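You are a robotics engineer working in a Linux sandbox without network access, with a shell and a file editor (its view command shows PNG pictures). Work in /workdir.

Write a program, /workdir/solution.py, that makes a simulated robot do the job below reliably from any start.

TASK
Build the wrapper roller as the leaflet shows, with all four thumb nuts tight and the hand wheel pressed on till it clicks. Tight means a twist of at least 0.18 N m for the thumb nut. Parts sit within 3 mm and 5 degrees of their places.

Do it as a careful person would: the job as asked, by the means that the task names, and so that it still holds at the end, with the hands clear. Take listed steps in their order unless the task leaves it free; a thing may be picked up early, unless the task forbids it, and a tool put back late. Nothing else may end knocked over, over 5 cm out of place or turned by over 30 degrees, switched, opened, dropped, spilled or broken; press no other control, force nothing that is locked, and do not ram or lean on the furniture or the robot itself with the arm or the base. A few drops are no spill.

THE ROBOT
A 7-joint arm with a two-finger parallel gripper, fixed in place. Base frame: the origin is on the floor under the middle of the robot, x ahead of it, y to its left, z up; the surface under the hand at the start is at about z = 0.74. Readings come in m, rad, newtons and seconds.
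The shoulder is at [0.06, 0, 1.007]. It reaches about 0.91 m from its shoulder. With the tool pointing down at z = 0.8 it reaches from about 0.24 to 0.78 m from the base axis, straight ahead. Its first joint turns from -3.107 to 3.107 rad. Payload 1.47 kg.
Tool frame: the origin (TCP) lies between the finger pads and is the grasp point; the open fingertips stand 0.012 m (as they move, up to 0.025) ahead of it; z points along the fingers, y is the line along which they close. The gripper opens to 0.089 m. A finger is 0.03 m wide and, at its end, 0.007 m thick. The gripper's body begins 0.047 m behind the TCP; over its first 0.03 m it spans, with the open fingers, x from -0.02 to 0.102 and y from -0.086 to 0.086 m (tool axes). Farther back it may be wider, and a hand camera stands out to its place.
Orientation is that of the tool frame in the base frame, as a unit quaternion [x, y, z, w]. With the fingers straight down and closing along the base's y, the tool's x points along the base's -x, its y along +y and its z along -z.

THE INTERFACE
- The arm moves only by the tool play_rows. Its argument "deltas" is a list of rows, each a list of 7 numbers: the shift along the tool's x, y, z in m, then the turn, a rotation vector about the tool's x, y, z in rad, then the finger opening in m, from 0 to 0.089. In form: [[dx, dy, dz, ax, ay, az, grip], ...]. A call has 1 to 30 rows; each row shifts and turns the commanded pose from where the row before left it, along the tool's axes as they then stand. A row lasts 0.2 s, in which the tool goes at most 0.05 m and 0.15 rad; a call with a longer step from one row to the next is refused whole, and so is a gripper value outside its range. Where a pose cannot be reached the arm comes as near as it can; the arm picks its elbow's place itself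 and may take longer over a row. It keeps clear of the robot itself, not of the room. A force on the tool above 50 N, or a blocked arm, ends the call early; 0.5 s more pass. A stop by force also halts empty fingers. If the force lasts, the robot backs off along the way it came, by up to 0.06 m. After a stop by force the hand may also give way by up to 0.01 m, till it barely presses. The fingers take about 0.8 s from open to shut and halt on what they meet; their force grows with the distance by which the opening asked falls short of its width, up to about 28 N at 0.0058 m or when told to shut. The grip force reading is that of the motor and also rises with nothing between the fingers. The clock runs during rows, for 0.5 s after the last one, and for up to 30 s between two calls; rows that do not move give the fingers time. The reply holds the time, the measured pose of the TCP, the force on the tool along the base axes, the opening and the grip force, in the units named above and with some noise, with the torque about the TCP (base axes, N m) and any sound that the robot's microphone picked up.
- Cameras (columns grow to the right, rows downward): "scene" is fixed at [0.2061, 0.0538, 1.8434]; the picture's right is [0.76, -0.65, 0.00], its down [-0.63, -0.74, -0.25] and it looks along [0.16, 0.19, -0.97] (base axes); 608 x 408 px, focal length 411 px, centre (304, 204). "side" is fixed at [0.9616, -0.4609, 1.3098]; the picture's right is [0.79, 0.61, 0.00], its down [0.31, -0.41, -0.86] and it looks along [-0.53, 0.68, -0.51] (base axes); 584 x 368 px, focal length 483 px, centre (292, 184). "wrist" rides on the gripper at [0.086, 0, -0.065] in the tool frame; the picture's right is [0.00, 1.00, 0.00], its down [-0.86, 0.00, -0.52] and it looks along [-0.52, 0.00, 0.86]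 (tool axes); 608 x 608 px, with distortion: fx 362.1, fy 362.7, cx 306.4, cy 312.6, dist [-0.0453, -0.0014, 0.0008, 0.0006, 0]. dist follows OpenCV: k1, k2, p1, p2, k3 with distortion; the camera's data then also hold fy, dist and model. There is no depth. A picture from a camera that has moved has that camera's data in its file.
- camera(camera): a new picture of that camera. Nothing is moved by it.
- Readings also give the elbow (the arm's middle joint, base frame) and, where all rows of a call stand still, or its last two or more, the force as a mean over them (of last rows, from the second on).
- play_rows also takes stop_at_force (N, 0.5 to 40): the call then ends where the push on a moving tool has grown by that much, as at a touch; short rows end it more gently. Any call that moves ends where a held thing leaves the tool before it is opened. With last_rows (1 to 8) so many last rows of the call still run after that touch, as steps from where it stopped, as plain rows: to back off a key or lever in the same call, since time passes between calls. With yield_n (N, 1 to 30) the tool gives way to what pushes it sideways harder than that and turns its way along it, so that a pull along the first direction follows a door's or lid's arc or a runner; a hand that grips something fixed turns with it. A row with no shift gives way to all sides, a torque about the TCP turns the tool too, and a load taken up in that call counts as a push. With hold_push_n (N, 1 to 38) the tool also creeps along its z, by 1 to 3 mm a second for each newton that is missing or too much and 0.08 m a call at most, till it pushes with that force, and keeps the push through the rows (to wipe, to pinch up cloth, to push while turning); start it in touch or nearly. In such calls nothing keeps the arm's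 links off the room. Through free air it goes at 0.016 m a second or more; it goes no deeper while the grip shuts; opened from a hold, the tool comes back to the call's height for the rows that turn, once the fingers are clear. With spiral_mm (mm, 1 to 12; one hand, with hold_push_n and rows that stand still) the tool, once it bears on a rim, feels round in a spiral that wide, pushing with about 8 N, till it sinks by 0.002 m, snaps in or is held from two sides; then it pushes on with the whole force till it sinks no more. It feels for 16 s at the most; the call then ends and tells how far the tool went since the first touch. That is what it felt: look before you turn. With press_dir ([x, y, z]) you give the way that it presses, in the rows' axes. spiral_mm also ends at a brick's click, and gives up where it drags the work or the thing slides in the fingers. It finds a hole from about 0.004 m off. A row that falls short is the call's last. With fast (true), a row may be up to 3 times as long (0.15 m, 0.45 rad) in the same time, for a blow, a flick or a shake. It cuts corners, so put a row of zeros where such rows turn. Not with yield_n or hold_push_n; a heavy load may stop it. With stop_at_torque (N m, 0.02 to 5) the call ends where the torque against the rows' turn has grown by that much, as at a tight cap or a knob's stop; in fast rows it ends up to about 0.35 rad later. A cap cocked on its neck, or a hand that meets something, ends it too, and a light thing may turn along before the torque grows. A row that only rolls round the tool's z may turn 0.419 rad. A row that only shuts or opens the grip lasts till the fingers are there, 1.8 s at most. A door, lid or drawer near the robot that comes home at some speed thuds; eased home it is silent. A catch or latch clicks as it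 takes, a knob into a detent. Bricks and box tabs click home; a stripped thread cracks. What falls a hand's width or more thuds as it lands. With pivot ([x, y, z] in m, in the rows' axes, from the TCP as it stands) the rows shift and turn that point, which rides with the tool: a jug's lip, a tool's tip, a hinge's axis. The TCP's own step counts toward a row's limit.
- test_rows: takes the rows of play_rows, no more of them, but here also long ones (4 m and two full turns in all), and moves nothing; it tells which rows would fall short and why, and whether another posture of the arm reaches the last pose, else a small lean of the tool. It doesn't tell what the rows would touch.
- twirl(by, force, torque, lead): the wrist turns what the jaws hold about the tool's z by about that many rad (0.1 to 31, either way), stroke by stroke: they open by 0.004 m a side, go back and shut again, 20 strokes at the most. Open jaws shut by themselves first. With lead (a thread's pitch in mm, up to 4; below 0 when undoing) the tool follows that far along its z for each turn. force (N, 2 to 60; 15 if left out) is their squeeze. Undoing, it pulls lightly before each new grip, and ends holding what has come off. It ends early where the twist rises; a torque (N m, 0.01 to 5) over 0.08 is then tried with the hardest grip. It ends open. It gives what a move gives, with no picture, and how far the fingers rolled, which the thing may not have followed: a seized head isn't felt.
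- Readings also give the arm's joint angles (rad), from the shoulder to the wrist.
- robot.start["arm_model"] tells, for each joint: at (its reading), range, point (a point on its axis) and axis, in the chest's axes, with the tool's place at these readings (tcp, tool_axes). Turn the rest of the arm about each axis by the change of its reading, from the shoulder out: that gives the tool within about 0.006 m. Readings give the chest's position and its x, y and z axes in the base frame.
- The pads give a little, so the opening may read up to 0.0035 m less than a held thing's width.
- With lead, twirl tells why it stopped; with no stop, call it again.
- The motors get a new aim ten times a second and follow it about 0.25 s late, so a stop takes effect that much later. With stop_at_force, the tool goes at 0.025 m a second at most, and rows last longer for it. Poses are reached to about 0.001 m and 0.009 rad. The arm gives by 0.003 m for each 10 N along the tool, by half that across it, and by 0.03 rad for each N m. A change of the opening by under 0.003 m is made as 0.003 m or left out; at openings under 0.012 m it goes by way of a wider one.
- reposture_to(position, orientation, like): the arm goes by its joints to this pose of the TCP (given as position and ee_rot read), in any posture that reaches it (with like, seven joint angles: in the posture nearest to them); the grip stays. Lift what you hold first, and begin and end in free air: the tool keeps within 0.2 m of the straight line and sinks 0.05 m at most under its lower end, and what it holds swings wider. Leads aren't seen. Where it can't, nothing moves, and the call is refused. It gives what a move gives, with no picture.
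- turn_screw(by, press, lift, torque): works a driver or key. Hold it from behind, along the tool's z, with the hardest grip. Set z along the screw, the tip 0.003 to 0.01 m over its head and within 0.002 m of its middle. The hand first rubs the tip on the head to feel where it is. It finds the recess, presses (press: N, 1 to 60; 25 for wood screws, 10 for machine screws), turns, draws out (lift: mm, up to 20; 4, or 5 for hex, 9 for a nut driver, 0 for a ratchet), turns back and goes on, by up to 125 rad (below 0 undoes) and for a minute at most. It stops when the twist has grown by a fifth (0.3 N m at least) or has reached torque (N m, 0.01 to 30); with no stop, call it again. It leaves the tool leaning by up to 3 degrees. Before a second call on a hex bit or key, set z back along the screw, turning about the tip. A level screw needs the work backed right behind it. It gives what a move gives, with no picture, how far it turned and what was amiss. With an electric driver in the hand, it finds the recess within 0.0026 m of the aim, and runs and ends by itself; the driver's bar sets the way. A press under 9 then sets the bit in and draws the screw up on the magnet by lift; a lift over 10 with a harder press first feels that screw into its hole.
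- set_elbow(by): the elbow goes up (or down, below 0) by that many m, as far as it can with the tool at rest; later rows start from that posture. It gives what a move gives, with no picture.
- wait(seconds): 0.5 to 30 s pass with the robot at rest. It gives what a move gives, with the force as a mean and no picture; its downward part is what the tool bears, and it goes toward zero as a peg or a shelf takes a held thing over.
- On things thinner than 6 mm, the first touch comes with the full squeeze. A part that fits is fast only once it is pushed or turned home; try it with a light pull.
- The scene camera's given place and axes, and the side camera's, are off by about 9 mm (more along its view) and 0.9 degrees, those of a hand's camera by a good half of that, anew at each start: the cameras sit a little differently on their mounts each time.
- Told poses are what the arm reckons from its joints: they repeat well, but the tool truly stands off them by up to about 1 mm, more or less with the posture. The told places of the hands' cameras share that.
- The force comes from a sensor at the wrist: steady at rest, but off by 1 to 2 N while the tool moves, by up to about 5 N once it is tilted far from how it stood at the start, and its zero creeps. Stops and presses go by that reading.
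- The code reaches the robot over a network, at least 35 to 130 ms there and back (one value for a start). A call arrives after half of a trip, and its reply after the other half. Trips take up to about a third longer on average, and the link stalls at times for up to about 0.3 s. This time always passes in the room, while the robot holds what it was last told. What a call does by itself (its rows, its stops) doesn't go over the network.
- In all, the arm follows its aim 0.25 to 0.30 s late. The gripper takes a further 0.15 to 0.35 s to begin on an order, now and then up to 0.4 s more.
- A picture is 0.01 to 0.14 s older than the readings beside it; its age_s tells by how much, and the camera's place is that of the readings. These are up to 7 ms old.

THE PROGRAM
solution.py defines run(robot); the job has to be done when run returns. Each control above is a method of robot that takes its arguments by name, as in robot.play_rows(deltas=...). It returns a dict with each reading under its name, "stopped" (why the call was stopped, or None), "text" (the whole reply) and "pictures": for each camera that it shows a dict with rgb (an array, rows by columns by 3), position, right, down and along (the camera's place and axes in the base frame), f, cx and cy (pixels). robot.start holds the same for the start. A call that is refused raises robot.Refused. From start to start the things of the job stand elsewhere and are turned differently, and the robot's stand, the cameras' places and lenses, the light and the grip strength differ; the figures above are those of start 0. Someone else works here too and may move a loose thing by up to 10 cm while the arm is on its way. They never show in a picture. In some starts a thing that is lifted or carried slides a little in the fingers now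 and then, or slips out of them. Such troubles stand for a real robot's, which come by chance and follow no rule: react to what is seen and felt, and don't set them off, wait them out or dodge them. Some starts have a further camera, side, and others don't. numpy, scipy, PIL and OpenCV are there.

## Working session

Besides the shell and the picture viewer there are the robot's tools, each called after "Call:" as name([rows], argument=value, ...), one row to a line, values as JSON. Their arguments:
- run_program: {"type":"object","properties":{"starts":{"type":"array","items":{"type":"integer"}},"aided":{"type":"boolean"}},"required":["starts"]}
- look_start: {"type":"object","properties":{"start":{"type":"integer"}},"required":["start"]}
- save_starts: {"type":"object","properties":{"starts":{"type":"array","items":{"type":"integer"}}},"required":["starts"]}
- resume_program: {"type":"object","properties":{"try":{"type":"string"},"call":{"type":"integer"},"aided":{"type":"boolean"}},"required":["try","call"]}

Start 0 reads:
time: 0.0
position: [0.4102, 0.2302, 1.022]
ee_rot: [0.0, 1.0, 0.001, -0.001]
wrist_force: [0.0, 0.0, 0.0]
ft_torque: [0.0, 0.0, 0.0]
opening: 0.0888
grasp_force: 0.0
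joint angles: [0.845, -0.204, -0.241, 2.093, -0.049, 1.248, -2.519]
elbow: [0.0631, -0.0152, 1.3041]
chest position: [0.0002, 0.0, 1.007]
chest axes: [[1.0, 0.0, 0.0], [0.0, 1.0, 0.0], [0.0, 0.0, 1.0]]
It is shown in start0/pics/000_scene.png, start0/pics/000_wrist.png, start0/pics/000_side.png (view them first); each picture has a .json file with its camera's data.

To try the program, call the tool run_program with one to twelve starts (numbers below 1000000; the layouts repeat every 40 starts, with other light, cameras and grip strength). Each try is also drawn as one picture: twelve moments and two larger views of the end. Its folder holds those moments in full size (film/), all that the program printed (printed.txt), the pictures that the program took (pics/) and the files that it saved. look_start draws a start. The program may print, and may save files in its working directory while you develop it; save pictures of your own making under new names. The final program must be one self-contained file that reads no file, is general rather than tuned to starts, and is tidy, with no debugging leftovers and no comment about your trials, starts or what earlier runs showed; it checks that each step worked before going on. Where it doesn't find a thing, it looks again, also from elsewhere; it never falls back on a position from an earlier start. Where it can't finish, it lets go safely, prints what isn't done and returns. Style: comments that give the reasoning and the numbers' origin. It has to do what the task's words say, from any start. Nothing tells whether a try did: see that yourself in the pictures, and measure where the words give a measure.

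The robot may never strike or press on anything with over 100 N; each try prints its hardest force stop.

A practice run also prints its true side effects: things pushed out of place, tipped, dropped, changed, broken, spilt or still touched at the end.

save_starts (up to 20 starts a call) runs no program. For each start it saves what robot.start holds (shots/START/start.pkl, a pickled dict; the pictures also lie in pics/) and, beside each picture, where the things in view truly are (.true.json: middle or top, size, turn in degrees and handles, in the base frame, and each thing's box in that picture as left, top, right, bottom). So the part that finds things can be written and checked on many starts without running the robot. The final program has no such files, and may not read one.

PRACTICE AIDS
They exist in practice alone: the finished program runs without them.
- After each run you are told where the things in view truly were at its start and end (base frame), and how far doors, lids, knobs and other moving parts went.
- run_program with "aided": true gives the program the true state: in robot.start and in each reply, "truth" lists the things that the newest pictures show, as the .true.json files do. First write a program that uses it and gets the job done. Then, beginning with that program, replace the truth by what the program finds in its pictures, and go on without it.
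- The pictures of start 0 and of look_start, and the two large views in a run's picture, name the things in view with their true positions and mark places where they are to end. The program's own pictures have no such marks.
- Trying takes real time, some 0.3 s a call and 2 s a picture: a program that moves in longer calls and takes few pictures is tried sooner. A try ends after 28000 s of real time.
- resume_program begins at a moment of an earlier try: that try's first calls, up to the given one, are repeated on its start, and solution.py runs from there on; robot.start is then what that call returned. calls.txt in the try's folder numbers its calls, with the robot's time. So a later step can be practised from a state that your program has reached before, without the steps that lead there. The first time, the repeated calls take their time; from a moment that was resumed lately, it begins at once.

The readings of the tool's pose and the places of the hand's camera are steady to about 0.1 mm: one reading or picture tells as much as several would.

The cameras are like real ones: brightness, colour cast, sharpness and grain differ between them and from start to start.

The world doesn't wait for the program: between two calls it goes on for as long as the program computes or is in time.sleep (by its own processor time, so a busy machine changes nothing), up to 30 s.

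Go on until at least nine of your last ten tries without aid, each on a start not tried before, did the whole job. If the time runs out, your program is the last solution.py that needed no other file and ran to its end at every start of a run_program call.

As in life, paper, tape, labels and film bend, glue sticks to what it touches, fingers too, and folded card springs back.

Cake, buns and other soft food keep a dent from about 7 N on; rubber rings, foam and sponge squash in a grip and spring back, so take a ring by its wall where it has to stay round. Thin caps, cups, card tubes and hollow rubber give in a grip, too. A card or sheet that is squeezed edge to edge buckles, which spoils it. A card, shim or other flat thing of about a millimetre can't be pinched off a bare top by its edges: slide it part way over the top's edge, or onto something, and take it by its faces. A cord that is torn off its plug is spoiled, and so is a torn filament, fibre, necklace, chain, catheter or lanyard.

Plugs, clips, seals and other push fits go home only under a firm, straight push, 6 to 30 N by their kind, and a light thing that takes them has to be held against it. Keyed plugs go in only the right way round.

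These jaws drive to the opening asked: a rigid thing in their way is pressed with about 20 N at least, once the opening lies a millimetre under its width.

```bash
cd /workdir; ls -laR . | head -50; for f in start0/pics/*.json; do echo $f; cat $f; echo; done; nproc; free -g; python3 -c "import cv2, scipy, numpy; print(cv2.__version__, scipy.__version__, numpy.__version__)"; pip list 2>/dev/null
```

```text
.:
total 16
drwxr-xr-x  4 agent agent 4096 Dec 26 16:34 .
drwxr-xr-x 22 root  root  4096 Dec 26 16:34 ..
drwxr-xr-x  2 agent agent 4096 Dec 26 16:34 pics
drwxr-xr-x  3 agent agent 4096 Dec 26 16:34 start0

./pics:
total 8
drwxr-xr-x 2 agent agent 4096 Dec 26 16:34 .
drwxr-xr-x 4 agent agent 4096 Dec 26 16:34 ..

./start0:
total 12
drwxr-xr-x 3 agent agent 4096 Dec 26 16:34 .
drwxr-xr-x 4 agent agent 4096 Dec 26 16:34 ..
drwxr-xr-x 2 agent agent 4096 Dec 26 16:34 pics

./start0/pics:
total 1196
drwxr-xr-x 2 agent agent   4096 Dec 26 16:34 .
drwxr-xr-x 3 agent agent   4096 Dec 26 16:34 ..
-rw-r--r-- 1 agent agent    198 Jan  1  1970 000_scene.json
-rw-r--r-- 1 agent agent 356179 Jan  1  1970 000_scene.png
-rw-r--r-- 1 agent agent    196 Jan  1  1970 000_side.json
-rw-r--r-- 1 agent agent 373421 Jan  1  1970 000_side.png
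-rw-r--r-- 1 agent agent    273 Jan  1  1970 000_wrist.json
-rw-r--r-- 1 agent agent 470230 Jan  1  1970 000_wrist.png
start0/pics/000_scene.json
{"position": [0.2061, 0.0538, 1.8434], "right": [0.7618, -0.6478, 0.0], "down": [-0.6266, -0.7369, -0.2536], "along": [0.1643, 0.1932, -0.9673], "f": 410.8, "cx": 304.0, "cy": 204.0, "age_s": 0.101}
start0/pics/000_side.json
{"position": [0.9616, -0.4609, 1.3098], "right": [0.7916, 0.611, 0.0], "down": [0.3127, -0.4051, -0.8591], "along": [-0.525, 0.6801, -0.5117], "f": 483.0, "cx": 292.0, "cy": 184.0, "age_s": 0.102}
start0/pics/000_wrist.json
{"position": [0.3235, 0.2299, 1.0866], "right": [-0.0011, 1.0, 0.001], "down": [0.8562, 0.0005, 0.5167], "along": [0.5167, 0.0014, -0.8561], "f": 362.1, "cx": 306.4, "cy": 312.6, "fy": 362.7, "dist": [-0.0453, -0.0014, 0.0008, 0.0006, 0], "model": "radial", "age_s": 0.087}
2
               total        used        free      shared  buff/cache   available
Mem:               3           0           3           0           0           3
Swap:              0           0           0
4.12.0 1.16.1 2.3.5
```

View /workdir/start0/pics/000_scene.png

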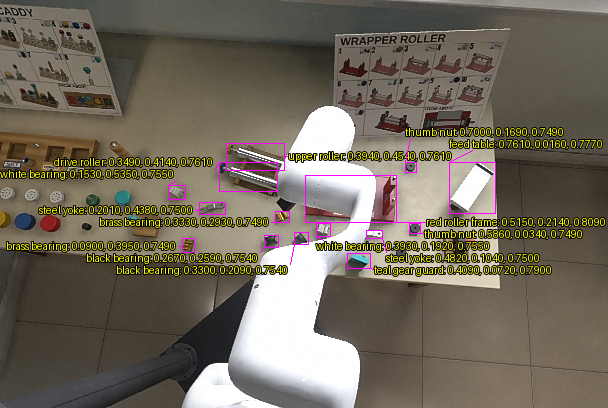

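View /workdir/start0/pics/000_wrist.png

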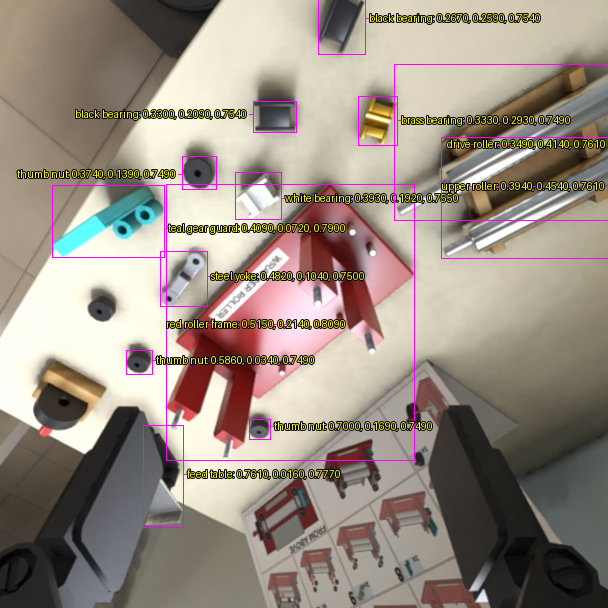

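View /workdir/start0/pics/000_side.png

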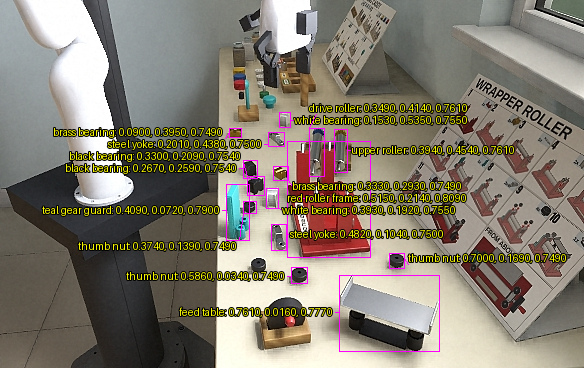

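Call:
save_starts(starts=[0,1,2,3,4,5,6,7,8,9,10,11,12,13,14,15,16,17,18,19])

```text
shots/0: start.pkl, pics/000_scene.true.json, pics/000_wrist.true.json, pics/000_side.true.json
shots/1: start.pkl, pics/000_scene.true.json, pics/000_wrist.true.json, pics/000_side.true.json
shots/2: start.pkl, pics/000_scene.true.json, pics/000_wrist.true.json, pics/000_side.true.json
shots/3: start.pkl, pics/000_scene.true.json, pics/000_wrist.true.json, pics/000_side.true.json
shots/4: start.pkl, pics/000_scene.true.json, pics/000_wrist.true.json, pics/000_side.true.json
shots/5: start.pkl, pics/000_scene.true.json, pics/000_wrist.true.json, pics/000_side.true.json
shots/6: start.pkl, pics/000_scene.true.json, pics/000_wrist.true.json, pics/000_side.true.json
shots/7: start.pkl, pics/000_scene.true.json, pics/000_wrist.true.json, pics/000_side.true.json
shots/8: start.pkl, pics/000_scene.true.json, pics/000_wrist.true.json, pics/000_side.true.json
shots/9: start.pkl, pics/000_scene.true.json, pics/000_wrist.true.json, pics/000_side.true.json
shots/10: start.pkl, pics/000_scene.true.json, pics/000_wrist.true.json, pics/000_side.true.json
shots/11: start.pkl, pics/000_scene.true.json, pics/000_wrist.true.json, pics/000_side.true.json
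shots/12: start.pkl, pics/000_scene.true.json, pics/000_wrist.true.json, pics/000_side.true.json
shots/13: start.pkl, pics/000_scene.true.json, pics/000_wrist.true.json, pics/000_side.true.json
shots/14: start.pkl, pics/000_scene.true.json, pics/000_wrist.true.json, pics/000_side.true.json
shots/15: start.pkl, pics/000_scene.true.json, pics/000_wrist.true.json, pics/000_side.true.json
shots/16: start.pkl, pics/000_scene.true.json, pics/000_wrist.true.json, pics/000_side.true.json
shots/17: start.pkl, pics/000_scene.true.json, pics/000_wrist.true.json, pics/000_side.true.json
shots/18: start.pkl, pics/000_scene.true.json, pics/000_wrist.true.json, pics/000_side.true.json
shots/19: start.pkl, pics/000_scene.true.json, pics/000_wrist.true.json, pics/000_side.true.json
```

```bash
cd /workdir; cat > mont.py <<'E'
import sys, cv2, numpy as np
def montage(files, out, cols=2, scale=1.0, crop=None, label=True):
    ims=[]
    for f in files:
        im=cv2.imread(f) if isinstance(f,str) else f
        if im is None: continue
        if crop: im=im[crop[1]:crop[3],crop[0]:crop[2]]
        im=cv2.resize(im,None,fx=scale,fy=scale,interpolation=cv2.INTER_CUBIC if scale>1 else cv2.INTER_AREA)
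        if label and isinstance(f,str): cv2.putText(im,'/'.join(f.split('/')[-3:]).replace('pics/','').replace('.png',''),(3,14),0,0.45,(0,255,255),1)
        ims.append(im)
    h=max(i.shape[0] for i in ims); w=max(i.shape[1] for i in ims)
    rows=(len(ims)+cols-1)//cols
    M=np.zeros((rows*h,cols*w,3),np.uint8)
    for k,i in enumerate(ims):
        M[k//cols*h:k//cols*h+i.shape[0],k%cols*w:k%cols*w+i.shape[1]]=i
    cv2.imwrite(out,M)
if __name__=='__main__':
    out,cols,scale=sys.argv[1],int(sys.argv[2]),float(sys.argv[3])
    a=sys.argv[4:]; crop=None
    if a[0].startswith('c='): crop=[int(x) for x in a[0][2:].split(',')]; a=a[1:]
    montage(a,out,cols,scale,crop)
E
mkdir -p v; python3 mont.py v/a.png 3 1 shots/{1,2,3,4,5,6,7,8,9}/pics/000_scene.png
python3 - <<'E'
import json,pickle,glob
for s in range(20):
    d=pickle.load(open(f'shots/{s}/start.pkl','rb'))
    T={}
    for f in glob.glob(f'shots/{s}/pics/*.true.json'):
        for t in json.load(open(f))['things']:
            T[(t['name'],tuple(t['centre']))]=t
    fr=[t for t in T.values() if 'frame' in t['name']]
    print(s,d['position'],d['ee_rot'],len(T),[(t['name'],t['centre'],t['yaw'],t['size']) for t in fr], {c:p['rgb'].shape[:2] for c,p in d['pictures'].items()})
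E
```

```text
0 [0.4102, 0.2302, 1.022] [0.0, 1.0, 0.001, -0.001] 16 [('red roller frame', [0.515, 0.214, 0.809], -45.0, [0.244, 0.127, 0.138])] {'scene': (408, 608), 'wrist': (608, 608), 'side': (368, 584)}
1 [0.4522, 0.0982, 1.0252] [0.0, 1.0, 0.0, 0.0] 16 [('red roller frame', [0.514, -0.244, 0.809], -91.0, [0.244, 0.127, 0.138])] {'scene': (408, 608), 'wrist': (608, 608), 'side': (368, 584)}
2 [0.2607, 0.3397, 1.0916] [0.0, 1.0, 0.001, 0.0] 16 [('red roller frame', [0.555, 0.239, 0.809], -42.0, [0.244, 0.127, 0.138])] {'scene': (408, 608), 'wrist': (608, 608), 'side': (368, 584)}
3 [0.4495, 0.1105, 0.9967] [0.0, 1.0, 0.0, 0.0] 16 [('red roller frame', [0.473, 0.331, 0.809], -45.0, [0.244, 0.127, 0.138])] {'scene': (408, 608), 'wrist': (608, 608), 'side': (368, 584)}
4 [0.4094, 0.0689, 1.1003] [0.0, 1.0, 0.0, 0.0] 16 [('red roller frame', [0.543, 0.371, 0.809], -42.0, [0.244, 0.127, 0.138])] {'scene': (408, 608), 'wrist': (608, 608), 'side': (368, 584)}
5 [0.4568, -0.0751, 1.0448] [-0.001, 1.0, 0.0, 0.0] 16 [('red roller frame', [0.54, -0.181, 0.809], -91.0, [0.244, 0.127, 0.138])] {'scene': (408, 608), 'wrist': (608, 608), 'side': (368, 584)}
6 [0.2914, 0.2472, 0.9973] [0.0, 1.0, 0.0, 0.0] 16 [('red roller frame', [0.434, 0.349, 0.809], -20.0, [0.244, 0.127, 0.138])] {'scene': (408, 608), 'wrist': (608, 608), 'side': (368, 584)}
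7 [0.3913, 0.02, 1.0776] [0.0, 1.0, 0.0, -0.001] 16 [('red roller frame', [0.508, 0.296, 0.809], -45.0, [0.244, 0.127, 0.138])] {'scene': (408, 608), 'wrist': (608, 608), 'side': (368, 584)}
8 [0.0835, 0.4657, 1.0238] [0.0, 1.0, 0.0, 0.0] 16 [('red roller frame', [0.509, 0.336, 0.809], -37.0, [0.244, 0.127, 0.138])] {'scene': (408, 608), 'wrist': (608, 608), 'side': (368, 584)}
9 [0.3669, 0.1355, 1.0096] [0.0, 1.0, 0.0, 0.0] 16 [('red roller frame', [0.576, 0.384, 0.809], 136.0, [0.244, 0.127, 0.138])] {'scene': (408, 608), 'wrist': (608, 608), 'side': (368, 584)}
10 [0.4907, 0.0247, 1.0376] [0.0, 1.0, 0.0, 0.0] 16 [('red roller frame', [0.62, 0.294, 0.809], 134.0, [0.244, 0.127, 0.138])] {'scene': (408, 608), 'wrist': (608, 608), 'side': (368, 584)}
11 [0.3894, 0.0444, 1.0472] [0.0, 1.0, 0.0, 0.0] 16 [('red roller frame', [0.508, 0.367, 0.809], -45.0, [0.244, 0.127, 0.138])] {'scene': (408, 608), 'wrist': (608, 608), 'side': (368, 584)}
12 [0.36, 0.3017, 1.0026] [-0.001, 1.0, -0.001, 0.0] 16 [('red roller frame', [0.492, 0.361, 0.809], 106.0, [0.244, 0.127, 0.138])] {'scene': (408, 608), 'wrist': (608, 608), 'side': (368, 584)}
13 [0.3172, 0.3456, 1.0766] [0.0, 1.0, 0.0, 0.0] 16 [('red roller frame', [0.623, 0.273, 0.809], -46.0, [0.244, 0.127, 0.138])] {'scene': (408, 608), 'wrist': (608, 608), 'side': (368, 584)}
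14 [0.4187, -0.062, 1.1027] [0.0, 1.0, 0.0, -0.001] 16 [('red roller frame', [0.552, 0.316, 0.809], -45.0, [0.244, 0.127, 0.138])] {'scene': (408, 608), 'wrist': (608, 608), 'side': (368, 584)}
15 [0.4305, 0.3038, 1.0016] [-0.002, 1.0, 0.0, 0.001] 16 [('red roller frame', [0.579, 0.296, 0.809], -45.0, [0.244, 0.127, 0.138])] {'scene': (408, 608), 'wrist': (608, 608), 'side': (368, 584)}
16 [0.4572, 0.0779, 1.0421] [0.0, 1.0, 0.001, 0.0] 16 [('red roller frame', [0.531, -0.155, 0.809], -94.0, [0.244, 0.127, 0.138])] {'scene': (408, 608), 'wrist': (608, 608), 'side': (368, 584)}
17 [0.1924, 0.4241, 1.0993] [0.001, 1.0, 0.0, 0.0] 16 [('red roller frame', [0.662, 0.334, 0.809], -43.0, [0.244, 0.127, 0.138])] {'scene': (408, 608), 'wrist': (608, 608), 'side': (368, 584)}
18 [0.3128, 0.3329, 1.0433] [-0.001, 1.0, 0.0, 0.0] 16 [('red roller frame', [0.541, 0.381, 0.809], 110.0, [0.244, 0.127, 0.138])] {'scene': (408, 608), 'wrist': (608, 608), 'side': (368, 584)}
19 [0.1458, 0.3409, 1.1037] [0.001, 1.0, 0.0, 0.0] 16 [('red roller frame', [0.465, 0.317, 0.809], -55.0, [0.244, 0.127, 0.138])] {'scene': (408, 608), 'wrist': (608, 608), 'side': (368, 584)}
```

View /workdir/v/a.png

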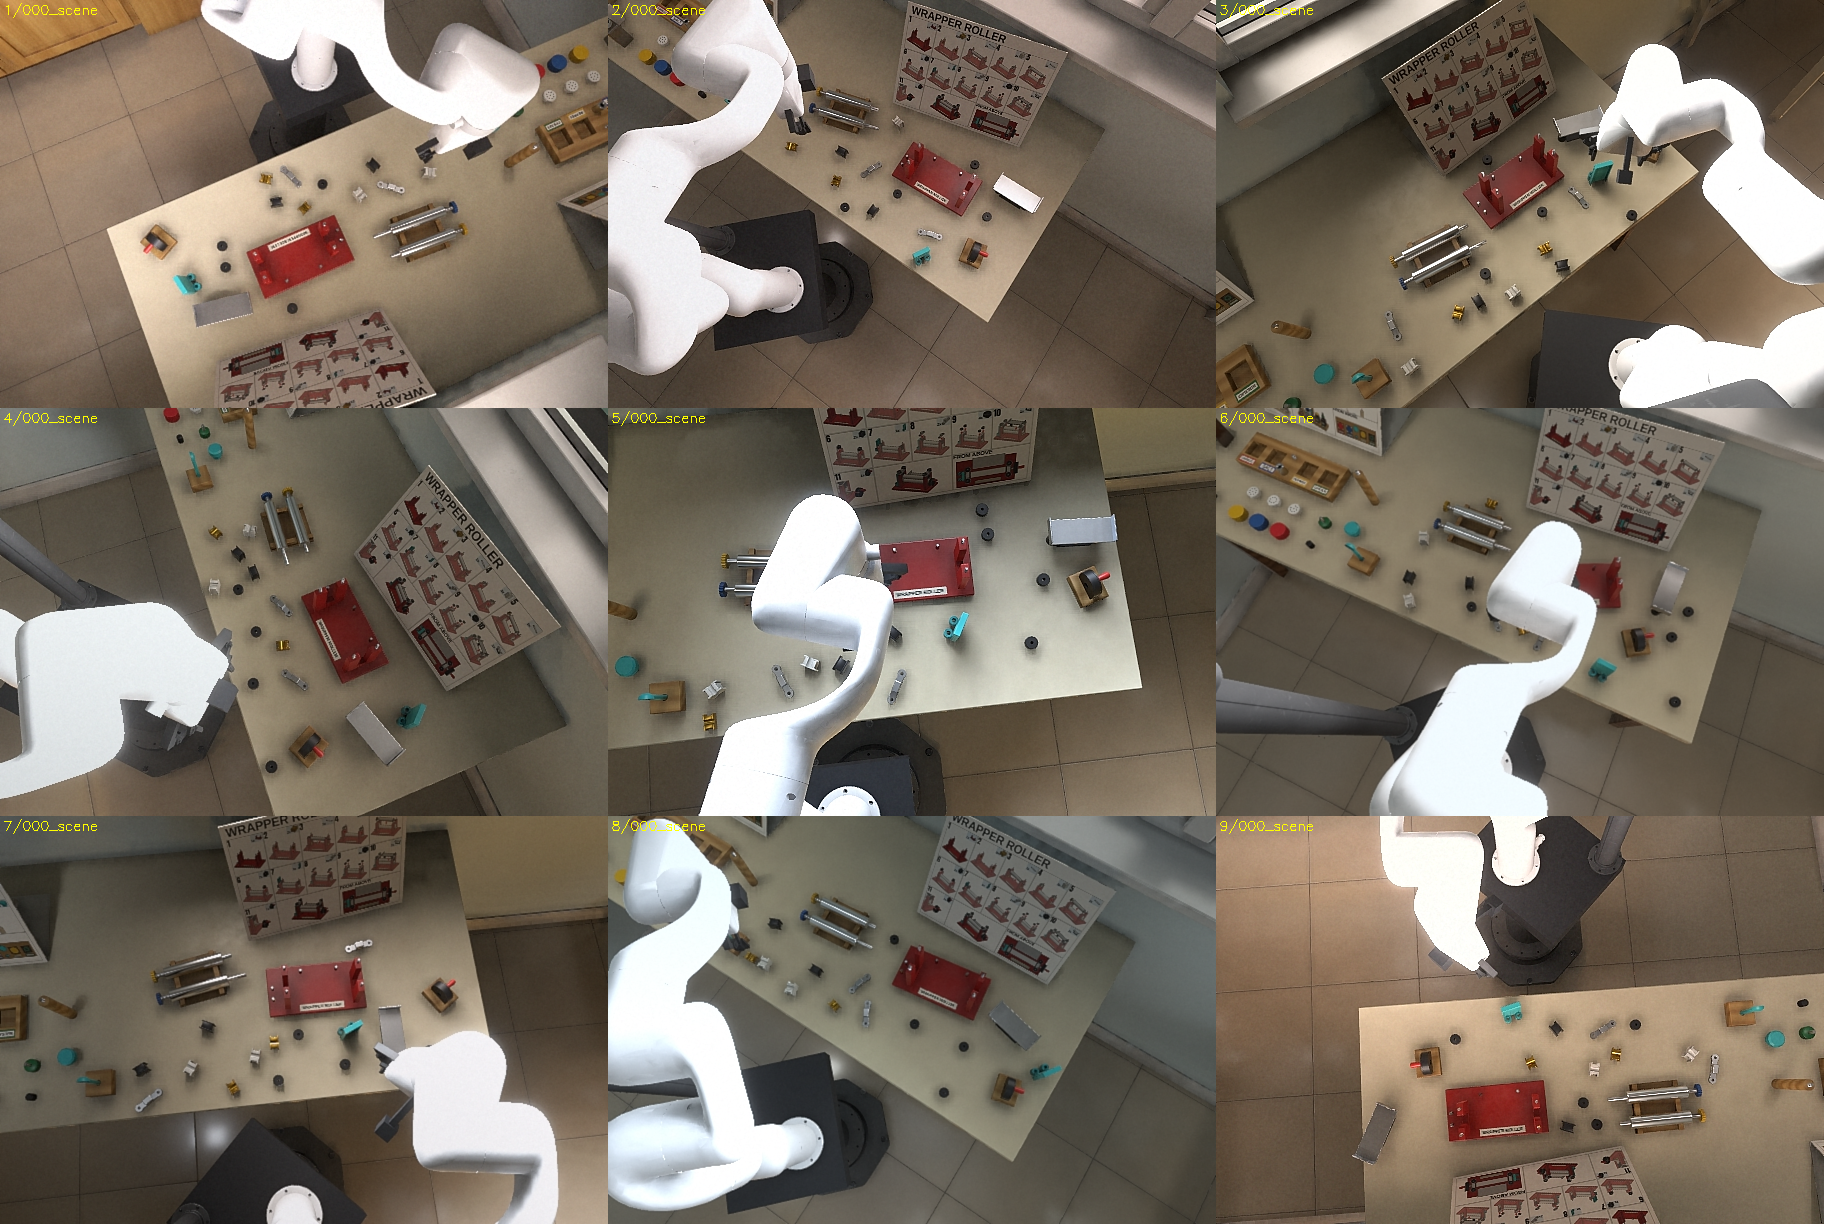

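```bash
cd /workdir; cat > geo.py <<'E'
import json, numpy as np, cv2
def load(p):
    p=p.replace('.png','')
    c=json.load(open(p+'.json'))
    for k in ('position','right','down','along'): c[k]=np.array(c[k],float)
    c['rgb']=cv2.imread(p+'.png')[:,:,::-1].copy()
    return c
def ray(c,uv):
    uv=np.atleast_2d(np.array(uv,float))
    K=np.array([[c['f'],0,c['cx']],[0,c.get('fy',c['f']),c['cy']],[0,0,1]])
    n=cv2.undistortPoints(uv[:,None],K,np.array(c.get('dist',[0]*5),float))[:,0]
    return n[:,:1]*c['right']+n[:,1:]*c['down']+c['along']
def onz(c,uv,z):
    d=ray(c,uv); return c['position']+d*((z-c['position'][2])/d[:,2:])
def proj(c,P):
    P=np.atleast_2d(P)-c['position']
    z=P@c['along']; x=P@c['right']/z; y=P@c['down']/z
    k1,k2,p1,p2,k3=c.get('dist',[0]*5); r=x*x+y*y; s=1+r*(k1+r*(k2+r*k3))
    return np.stack([c['cx']+c['f']*(x*s+2*p1*x*y+p2*(r+2*x*x)),c['cy']+c.get('fy',c['f'])*(y*s+p1*(r+2*y*y)+2*p2*x*y)],-1)
def tri(cs,uvs):
    A=np.zeros((3,3));b=np.zeros(3)
    for c,uv in zip(cs,uvs):
        d=ray(c,uv)[0]; d/=np.linalg.norm(d); M=np.eye(3)-np.outer(d,d); A+=M; b+=M@c['position']
    return np.linalg.solve(A,b)
E
python3 - <<'E'
from geo import *
a=load('shots/0/pics/000_scene'); b=load('shots/0/pics/000_side'); w=load('shots/0/pics/000_wrist')
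print(onz(a,[(333,140),(487,132)],0.74), onz(w,[(429,361),(240,520)],0.74))
print(tri([a,b],[(335,34),(477,72)]))
E
python3 mont.py v/a.png 2 3 c=300,0,608,280 shots/0/pics/000_scene.png
```

```text
[[0.58155318 0.3657158  0.74      ]
 [0.93960621 0.09418625 0.74      ]] [[0.60162909 0.38054124 0.74      ]
 [0.95576972 0.11461278 0.74      ]]
[0.67793316 0.4927018  1.00958458]
```

View /workdir/v/a.png

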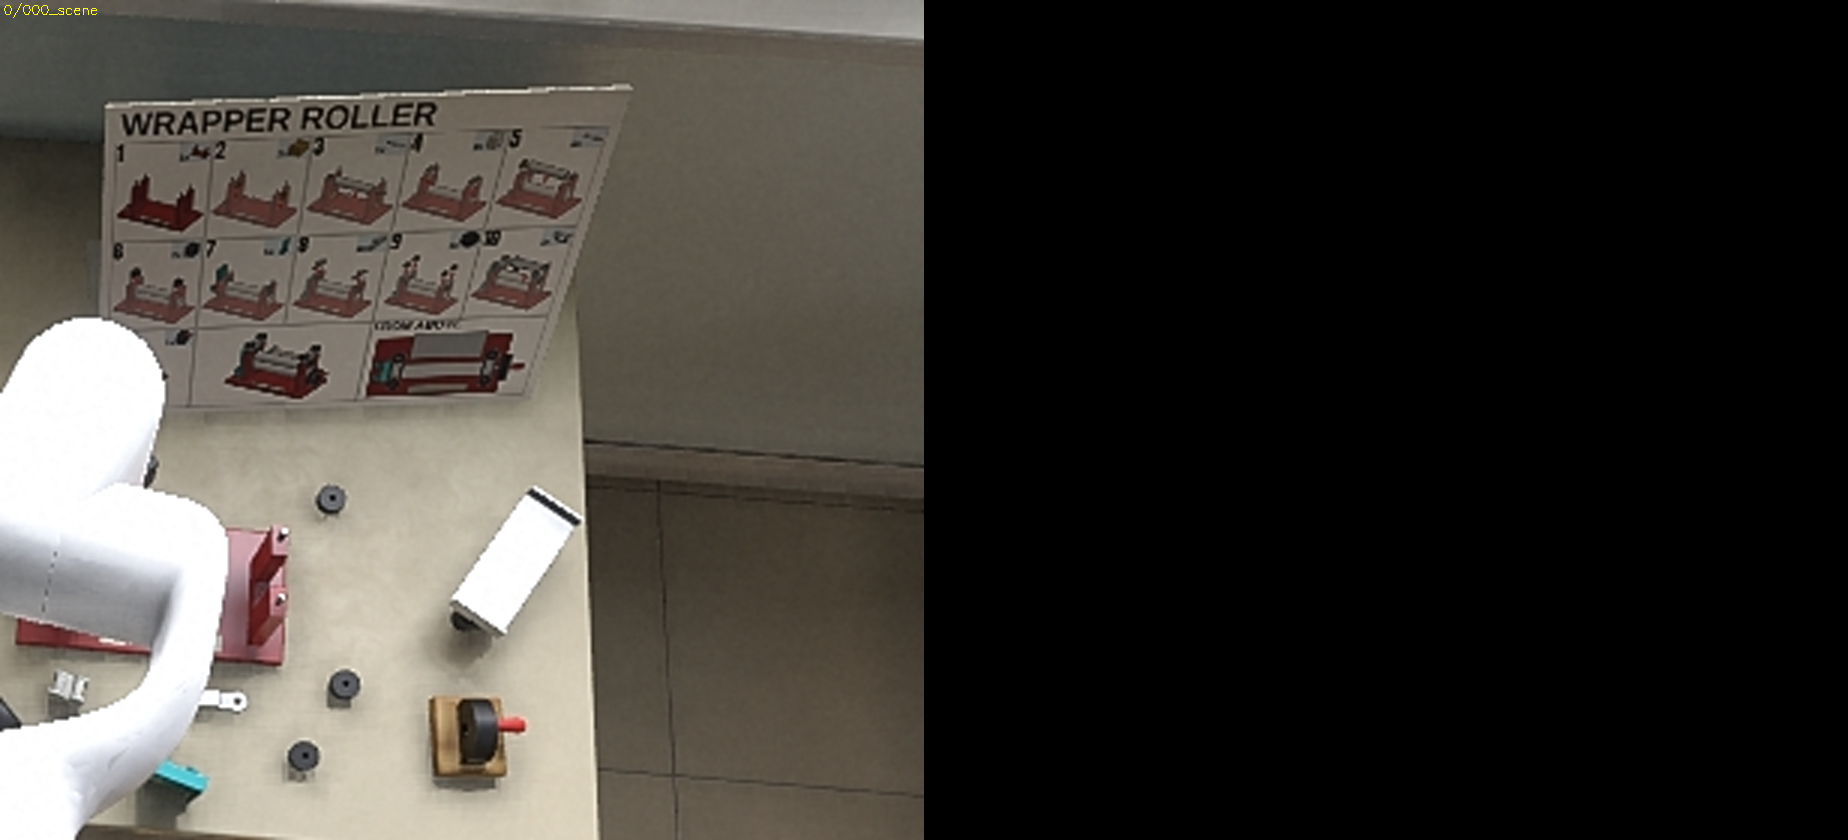

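```bash
cd /workdir; cat > base.py <<'E'
import numpy as np, cv2, json, pickle
from scipy.spatial.transform import Rotation as Rot
Z=np.array([0,0,1.])
def unit(v): v=np.array(v,float); return v/np.linalg.norm(v)
def down(yaw,tilt=0):
    "tool down; camera looks toward heading yaw; tilt>0 swings fingers toward the heading"
    h=np.array([np.cos(yaw),np.sin(yaw),0]); R=np.stack([-h,np.cross(Z,h),-Z],1)
    return R@Rot.from_rotvec([0,-tilt,0]).as_matrix()
CAM=np.array([0.086,0,-0.065]); ALONG=np.array([-0.5167,0,0.8561])
class Arm:
    def __init__(s,robot):
        s.r=robot; s.last=robot.start; s.grip=0.089; s.n=0
    @property
    def p(s): return np.array(s.last['position'])
    @property
    def R(s): return Rot.from_quat(s.last['ee_rot']).as_matrix()
    def rows(s,p,R,step=0.045,turn=0.14):
        p0,R0=s.p,s.R; rv=Rot.from_matrix(R0.T@R).as_rotvec()
        n=int(max(1,np.ceil(np.linalg.norm(p-p0)/step),np.ceil(np.linalg.norm(rv)/turn)))
        out=[]
        for i in range(n):
            Ri=R0@Rot.from_rotvec(rv*i/n).as_matrix()
            out.append([*(Ri.T@(p-p0)/n),*(rv/n),s.grip])
        return [[float(x) for x in r] for r in out]
    def go(s,p,R=None,step=0.045,turn=0.14,**kw):
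        R=s.R if R is None else R
        rows=s.rows(np.array(p,float),R,step,turn)
        for i in range(0,len(rows),30):
            s.last=s.r.play_rows(deltas=rows[i:i+30],**kw)
            if s.last['stopped']: print('STOP',s.last['stopped']); break
        return s.last
    def fingers(s,g):
        s.grip=g; s.last=s.r.play_rows(deltas=[[0,0,0,0,0,0,g]]); return s.last
    def shot(s,cam='wrist'):
        r=s.r.camera(camera=cam); return r['pictures'][cam]
    def view(s,target,dist,R):
        p=np.array(target)-R@(CAM+ALONG*dist); s.go(p,R); print(np.round(p,4),s.p,s.last['joint angles']); return s.shot()
E
cat base.py > solution.py; cat >> solution.py <<'E'
def run(robot):
    a=Arm(robot)
    BL=np.array([.595,.375,.74]); BR=np.array([.95,.11,.74]); TL=np.array([.678,.493,1.01])
    u=BR-BL; v=TL-BL; yaw=np.arctan2(u[0],-u[1])
    R=down(yaw,np.radians(25))
    a.go([.45,.2,1.05])
    print(a.last['text']); print(a.last.keys(), a.last['pictures'].keys())
    a.view(BL+u*.5+v*.4,.33,R)
    for vv in (.62,.32):
        for uu in (.15,.38,.62,.85):
            a.view(BL+u*uu+v*vv,.16,R)
    R=down(yaw,np.radians(5))
    for uu in (.8,.45,.15):
        a.view(BL+u*uu+v*.08,.17,R)
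    a.go([.45,.2,1.05])
    print(robot.test_rows(deltas=[[0,0,0.5,0,0,0,0.089],[-1,0,0,0,0,0,0.089]]))
E
```

```text
(no output)
```

Call:
run_program(starts=[0], aided=true)

```text
start 0: the program ran to its end; ended at 22 s after 27 calls; force stops 0; side effects: none; picture: runs/002_start0/film.png
truly, at the start (base frame, m): red roller frame middle [0.515, 0.214, 0.809], turned -45.0 degrees; brass bearing middle [0.09, 0.395, 0.749], turned 128.0 degrees; brass bearing middle [0.333, 0.293, 0.749], turned -104.0 degrees; white bearing middle [0.393, 0.192, 0.755], turned -147.0 degrees; white bearing middle [0.153, 0.535, 0.755], turned 20.0 degrees; black bearing middle [0.267, 0.259, 0.754], turned -114.0 degrees; black bearing middle [0.33, 0.209, 0.754], turned -1.0 degrees; drive roller middle [0.349, 0.414, 0.761], turned -59.0 degrees; upper roller middle [0.394, 0.454, 0.761], turned -59.0 degrees; steel yoke middle [0.201, 0.438, 0.75], turned -113.0 degrees; steel yoke middle [0.482, 0.104, 0.75], turned 50.0 degrees; feed table middle [0.761, 0.016, 0.777], turned -168.0 degrees; teal gear guard middle [0.409, 0.072, 0.79], turned -151.0 degrees; thumb nut middle [0.586, 0.034, 0.749], turned 35.0 degrees; thumb nut middle [0.374, 0.139, 0.749], turned -157.0 degrees; thumb nut middle [0.7, 0.169, 0.749], turned 179.0 degrees
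truly, at the end (base frame, m): red roller frame middle [0.515, 0.214, 0.809], turned -45.0 degrees; brass bearing middle [0.09, 0.395, 0.749], turned 128.0 degrees; brass bearing middle [0.333, 0.293, 0.749], turned -104.0 degrees; white bearing middle [0.393, 0.192, 0.755], turned -147.0 degrees; white bearing middle [0.153, 0.535, 0.755], turned 20.0 degrees; black bearing middle [0.267, 0.259, 0.754], turned -114.0 degrees; black bearing middle [0.33, 0.209, 0.754], turned -1.0 degrees; drive roller middle [0.349, 0.414, 0.761], turned -59.0 degrees; upper roller middle [0.394, 0.454, 0.761], turned -59.0 degrees; steel yoke middle [0.201, 0.438, 0.75], turned -113.0 degrees; steel yoke middle [0.482, 0.104, 0.75], turned 50.0 degrees; feed table middle [0.761, 0.016, 0.777], turned -168.0 degrees; teal gear guard middle [0.409, 0.072, 0.79], turned -151.0 degrees; thumb nut middle [0.586, 0.034, 0.749], turned 35.0 degrees; thumb nut middle [0.374, 0.139, 0.749], turned -157.0 degrees; thumb nut middle [0.7, 0.169, 0.749], turned 179.0 degrees
ose from here)', 'would fall short': 'row 2 (row 2: joint 1, 2 at its end (1 is at the shoulder); short by 0.812 m and 0.0 rad; no clear posture reaches the last pose from here)', 'truth': [{'name': 'red roller frame', 'centre': [0.515, 0.214, 0.809], 'size': [0.244, 0.127, 0.138], 'yaw': -45.0, 'tilt': 0, 'foot_top_z': [0.74, 0.878]}, {'name': 'brass bearing', 'centre': [0.09, 0.395, 0.749], 'size': [0.021, 0.032, 0.018], 'yaw': 128.0, 'tilt': 0, 'foot_top_z': [0.74, 0.758]}, {'name': 'brass bearing', 'centre': [0.333, 0.293, 0.749], 'size': [0.021, 0.032, 0.018], 'yaw': -104.0, 'tilt': 0, 'foot_top_z': [0.74, 0.758]}, {'name': 'white bearing', 'centre': [0.393, 0.192, 0.755], 'size': [0.021, 0.032, 0.031], 'yaw': -147.0,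 'tilt': 0, 'foot_top_z': [0.74, 0.771]}, {'name': 'white bearing', 'centre': [0.153, 0.535, 0.755], 'size': [0.021, 0.032, 0.031], 'yaw': 20.0, 'tilt': 0, 'foot_top_z': [0.74, 0.771]}, {'name': 'black bearing', 'centre': [0.267, 0.259, 0.754], 'size': [0.021, 0.032, 0.028], 'yaw': -114.0, 'tilt': 0, 'foot_top_z': [0.74, 0.768]}, {'name': 'black bearing', 'centre': [0.33, 0.209, 0.754], 'size': [0.021, 0.032, 0.028], 'yaw': -1.0, 'tilt': 0, 'foot_top_z': [0.74, 0.768]}, {'name': 'drive roller', 'centre': [0.349, 0.414, 0.761], 'size': [0.03, 0.03, 0.225], 'yaw': -59.0, 'tilt': 90, 'foot_top_z': [0.746, 0.776]}, {'name': 'upper roller', 'centre': [0.394, 0.454, 0.761], 'size': [0.03, 0.03, 0.203], 'yaw': -59.0, 'tilt': 90, 'foot_top_z': [0.746, 0.776]}, {'name': 'steel yoke', 'centre': [0.201, 0.438, 0.75], 'size': [0.018, 0.074, 0.02], 'yaw': -113.0, 'tilt': 0, 'foot_top_z': [0.74, 0.76]}, {'name': 'steel yoke', 'centre': [0.482, 0.104, 0.75], 'size': [0.018, 0.074, 0.02], 'yaw': 50.0, 'tilt': 0, 'foot_top_z': [0.74, 0.76]}, {'name': 'feed table', 'centre': [0.761, 0.016, 0.777], 'size': [0.132, 0.052, 0.074], 'yaw': -168.0, 'tilt': 0, 'foot_top_z': [0.74, 0.814]}, {'name': 'teal gear guard', 'centre': [0.409, 0.072, 0.79], 'size': [0.03, 0.046, 0.099], 'yaw': -151.0, 'tilt': 0, 'foot_top_z': [0.74, 0.839]}, {'name': 'thumb nut', 'centre': [0.586, 0.034, 0.749], 'size': [0.027, 0.027, 0.018], 'yaw': 35.0, 'tilt': 0, 'foot_top_z': [0.74, 0.758]}, {'name': 'thumb nut', 'centre': [0.374, 0.139, 0.749], 'size': [0.027, 0.027, 0.018], 'yaw': -157.0, 'tilt': 0, 'foot_top_z': [0.74, 0.758]}, {'name': 'thumb nut', 'centre': [0.7, 0.169, 0.749], 'size': [0.027, 0.027, 0.018], 'yaw': 179.0, 'tilt': 0, 'foot_top_z': [0.74, 0.758]}], 'pictures': {}}
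```

```bash
cd /workdir; ls runs/002_start0 runs/002_start0/*/; cut -c1-400 runs/002_start0/printed.txt; cut -c1-200 runs/002_start0/calls.txt
```

```text
runs/002_start0:
calls.txt
film
film.png
pics
printed.txt
solution.py

runs/002_start0/film/:
00_0s.png
01_0s.png
02_5s.png
03_5s.png
04_11s.png
05_11s.png
06_16s.png
07_16s.png
08_22s.png
09_22s.png
10_22s.png
11_22s.png

runs/002_start0/pics/:
000_scene.json
000_scene.png
000_side.json
000_side.png
000_wrist.json
000_wrist.png
004_wrist.json
004_wrist.png
006_wrist.json
006_wrist.png
008_wrist.json
008_wrist.png
011_wrist.json
011_wrist.png
013_wrist.json
013_wrist.png
015_wrist.json
015_wrist.png
017_wrist.json
017_wrist.png
019_wrist.json
019_wrist.png
022_wrist.json
022_wrist.png
024_wrist.json
024_wrist.png
026_wrist.json
026_wrist.png
028_wrist.json
028_wrist.png
time: 1.1
position: [0.4503, 0.1996, 1.0502]
ee_rot: [0.0, 1.0, 0.002, -0.001]
wrist_force: [0.1, -0.2, -0.2]
ft_torque: [0.03, 0.01, 0.0]
opening: 0.0888
grasp_force: 0.1
joint angles: [0.799, -0.147, -0.304, 1.955, -0.042, 1.328, -2.634]
elbow: [0.076, -0.006, 1.3038]
joints allow a turn about the tool's z of: [5.76, -0.349]
chest position: [0.0002, 0.0, 1.007]
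chest axes: [[1.0, 0.0, 0.0], [0.0, 1.0, 0.0], [0.0, 0.0, 1.0]]
dict_keys(['stopped', 'text', 'time', 'position', 'ee_rot', 'wrist_force', 'ft_torque', 'opening', 'grasp_force', 'joint angles', 'elbow', "joints allow a turn about the tool's z of", 'chest position', 'chest axes', 'truth', 'pictures']) dict_keys([])
[0.7049 0.1547 1.0094] [0.6716 0.1609 1.0132] [2.463, -1.503, -1.091, 1.531, -1.522, 1.672, -3.067]
[0.6833 0.3865 0.974 ] [0.6855 0.3853 0.975 ] [2.988, -1.471, -1.239, 1.173, -1.655, 1.478, -3.042]
[0.765  0.3255 0.974 ] [0.6901 0.3811 0.9754] [2.974, -1.422, -1.311, 1.157, -1.578, 1.429, -3.056]
[0.8502 0.2619 0.974 ] [0.692  0.3804 0.9754] [2.978, -1.421, -1.312, 1.147, -1.576, 1.429, -3.063]
[0.9318 0.201  0.974 ] [0.6932 0.3795 0.9755] [2.978, -1.421, -1.312, 1.145, -1.576, 1.428, -3.065]
[0.6584 0.3511 0.893 ] [0.6578 0.3514 0.8923] [2.744, -1.543, -1.4, 1.515, -1.635, 1.311, -2.941]
[0.7401 0.2901 0.893 ] [0.6943 0.3239 0.8931] [2.756, -1.557, -1.381, 1.395, -1.623, 1.323, -3.056]
[0.8253 0.2265 0.893 ] [0.6951 0.3233 0.8931] [2.751, -1.522, -1.421, 1.393, -1.581, 1.29, -3.056]
[0.9069 0.1656 0.893 ] [0.696  0.3216 0.8929] [2.745, -1.497, -1.45, 1.391, -1.552, 1.265, -3.06]
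[0.8803 0.1653 0.8417] [0.6971 0.321  0.8923] [2.749, -1.529, -1.414, 1.388, -1.588, 1.295, -3.063]
[0.7561 0.2581 0.8417] [0.698  0.3189 0.8921] [2.752, -1.525, -1.415, 1.381, -1.585, 1.302, -3.058]
[0.6496 0.3376 0.8417] [0.6503 0.3374 0.8412] [2.979, -1.47, -1.501, 1.182, -1.513, 1.587, -3.047]
{'stopped': None, 'text': 'would fall short: row 2 (row 2: joint 1, 2 at its end (1 is at the shoulder); short by 0.812 m and 0.0 rad; no clear posture reaches the last pose from here)', 'would fall short': 'row 2 (row 2: joint 1, 2 at its end (1 is at the shoulder); short by 0.812 m and 0.0 rad; no clear posture reaches the last pose from here)', 'truth': [{'name': 'red roller frame', 'centre': [
1 1.1 s play_rows
2 5.1 s play_rows
3 5.2 s camera
4 7.8 s play_rows
5 7.9 s camera
6 9.6 s play_rows
7 9.7 s camera
8 10.6 s play_rows
9 10.6 s camera
10 11.5 s play_rows
11 11.6 s camera
12 13.1 s play_rows
13 13.2 s camera
14 14.2 s play_rows
15 14.3 s camera
16 15.2 s play_rows
17 15.3 s camera
18 16.2 s play_rows
19 16.3 s camera
20 17.1 s play_rows
21 17.2 s camera
22 18.1 s play_rows
23 18.2 s camera
24 19.6 s play_rows
25 19.7 s camera
26 22.0 s play_rows
27 22.1 s test_rows
```

View /workdir/runs/002_start0/film.png

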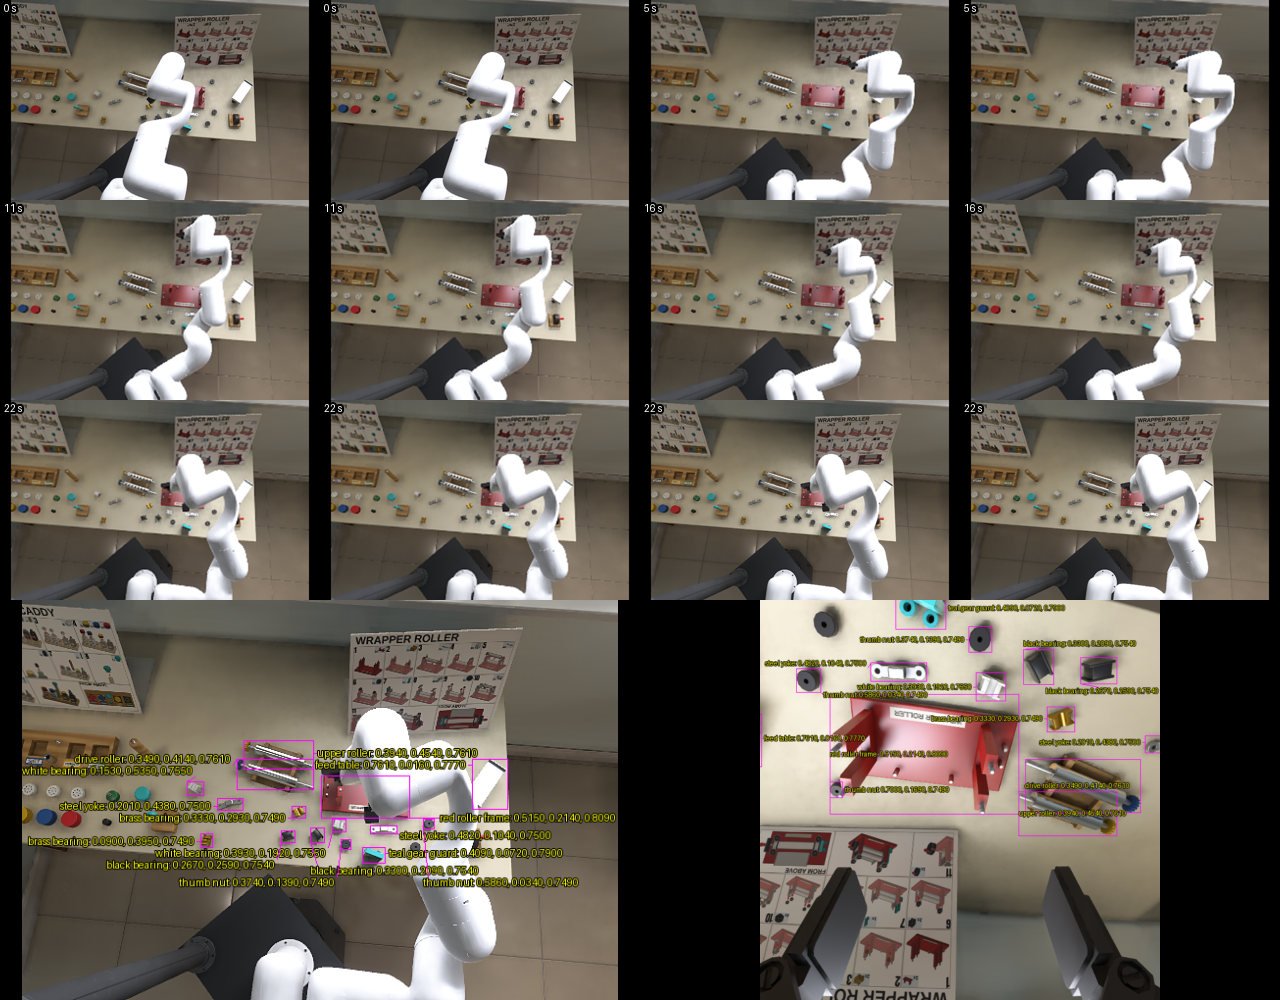

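```bash
cd /workdir; python3 - <<'E'
import cv2
from mont import *
fs=[cv2.imread(f'runs/002_start0/pics/{n:03d}_wrist.png')[::-1,::-1].copy() for n in (4,6,8,15,17,28)]
montage(fs,'v/a.png',3,1)
E
```

```text
(no output)
```

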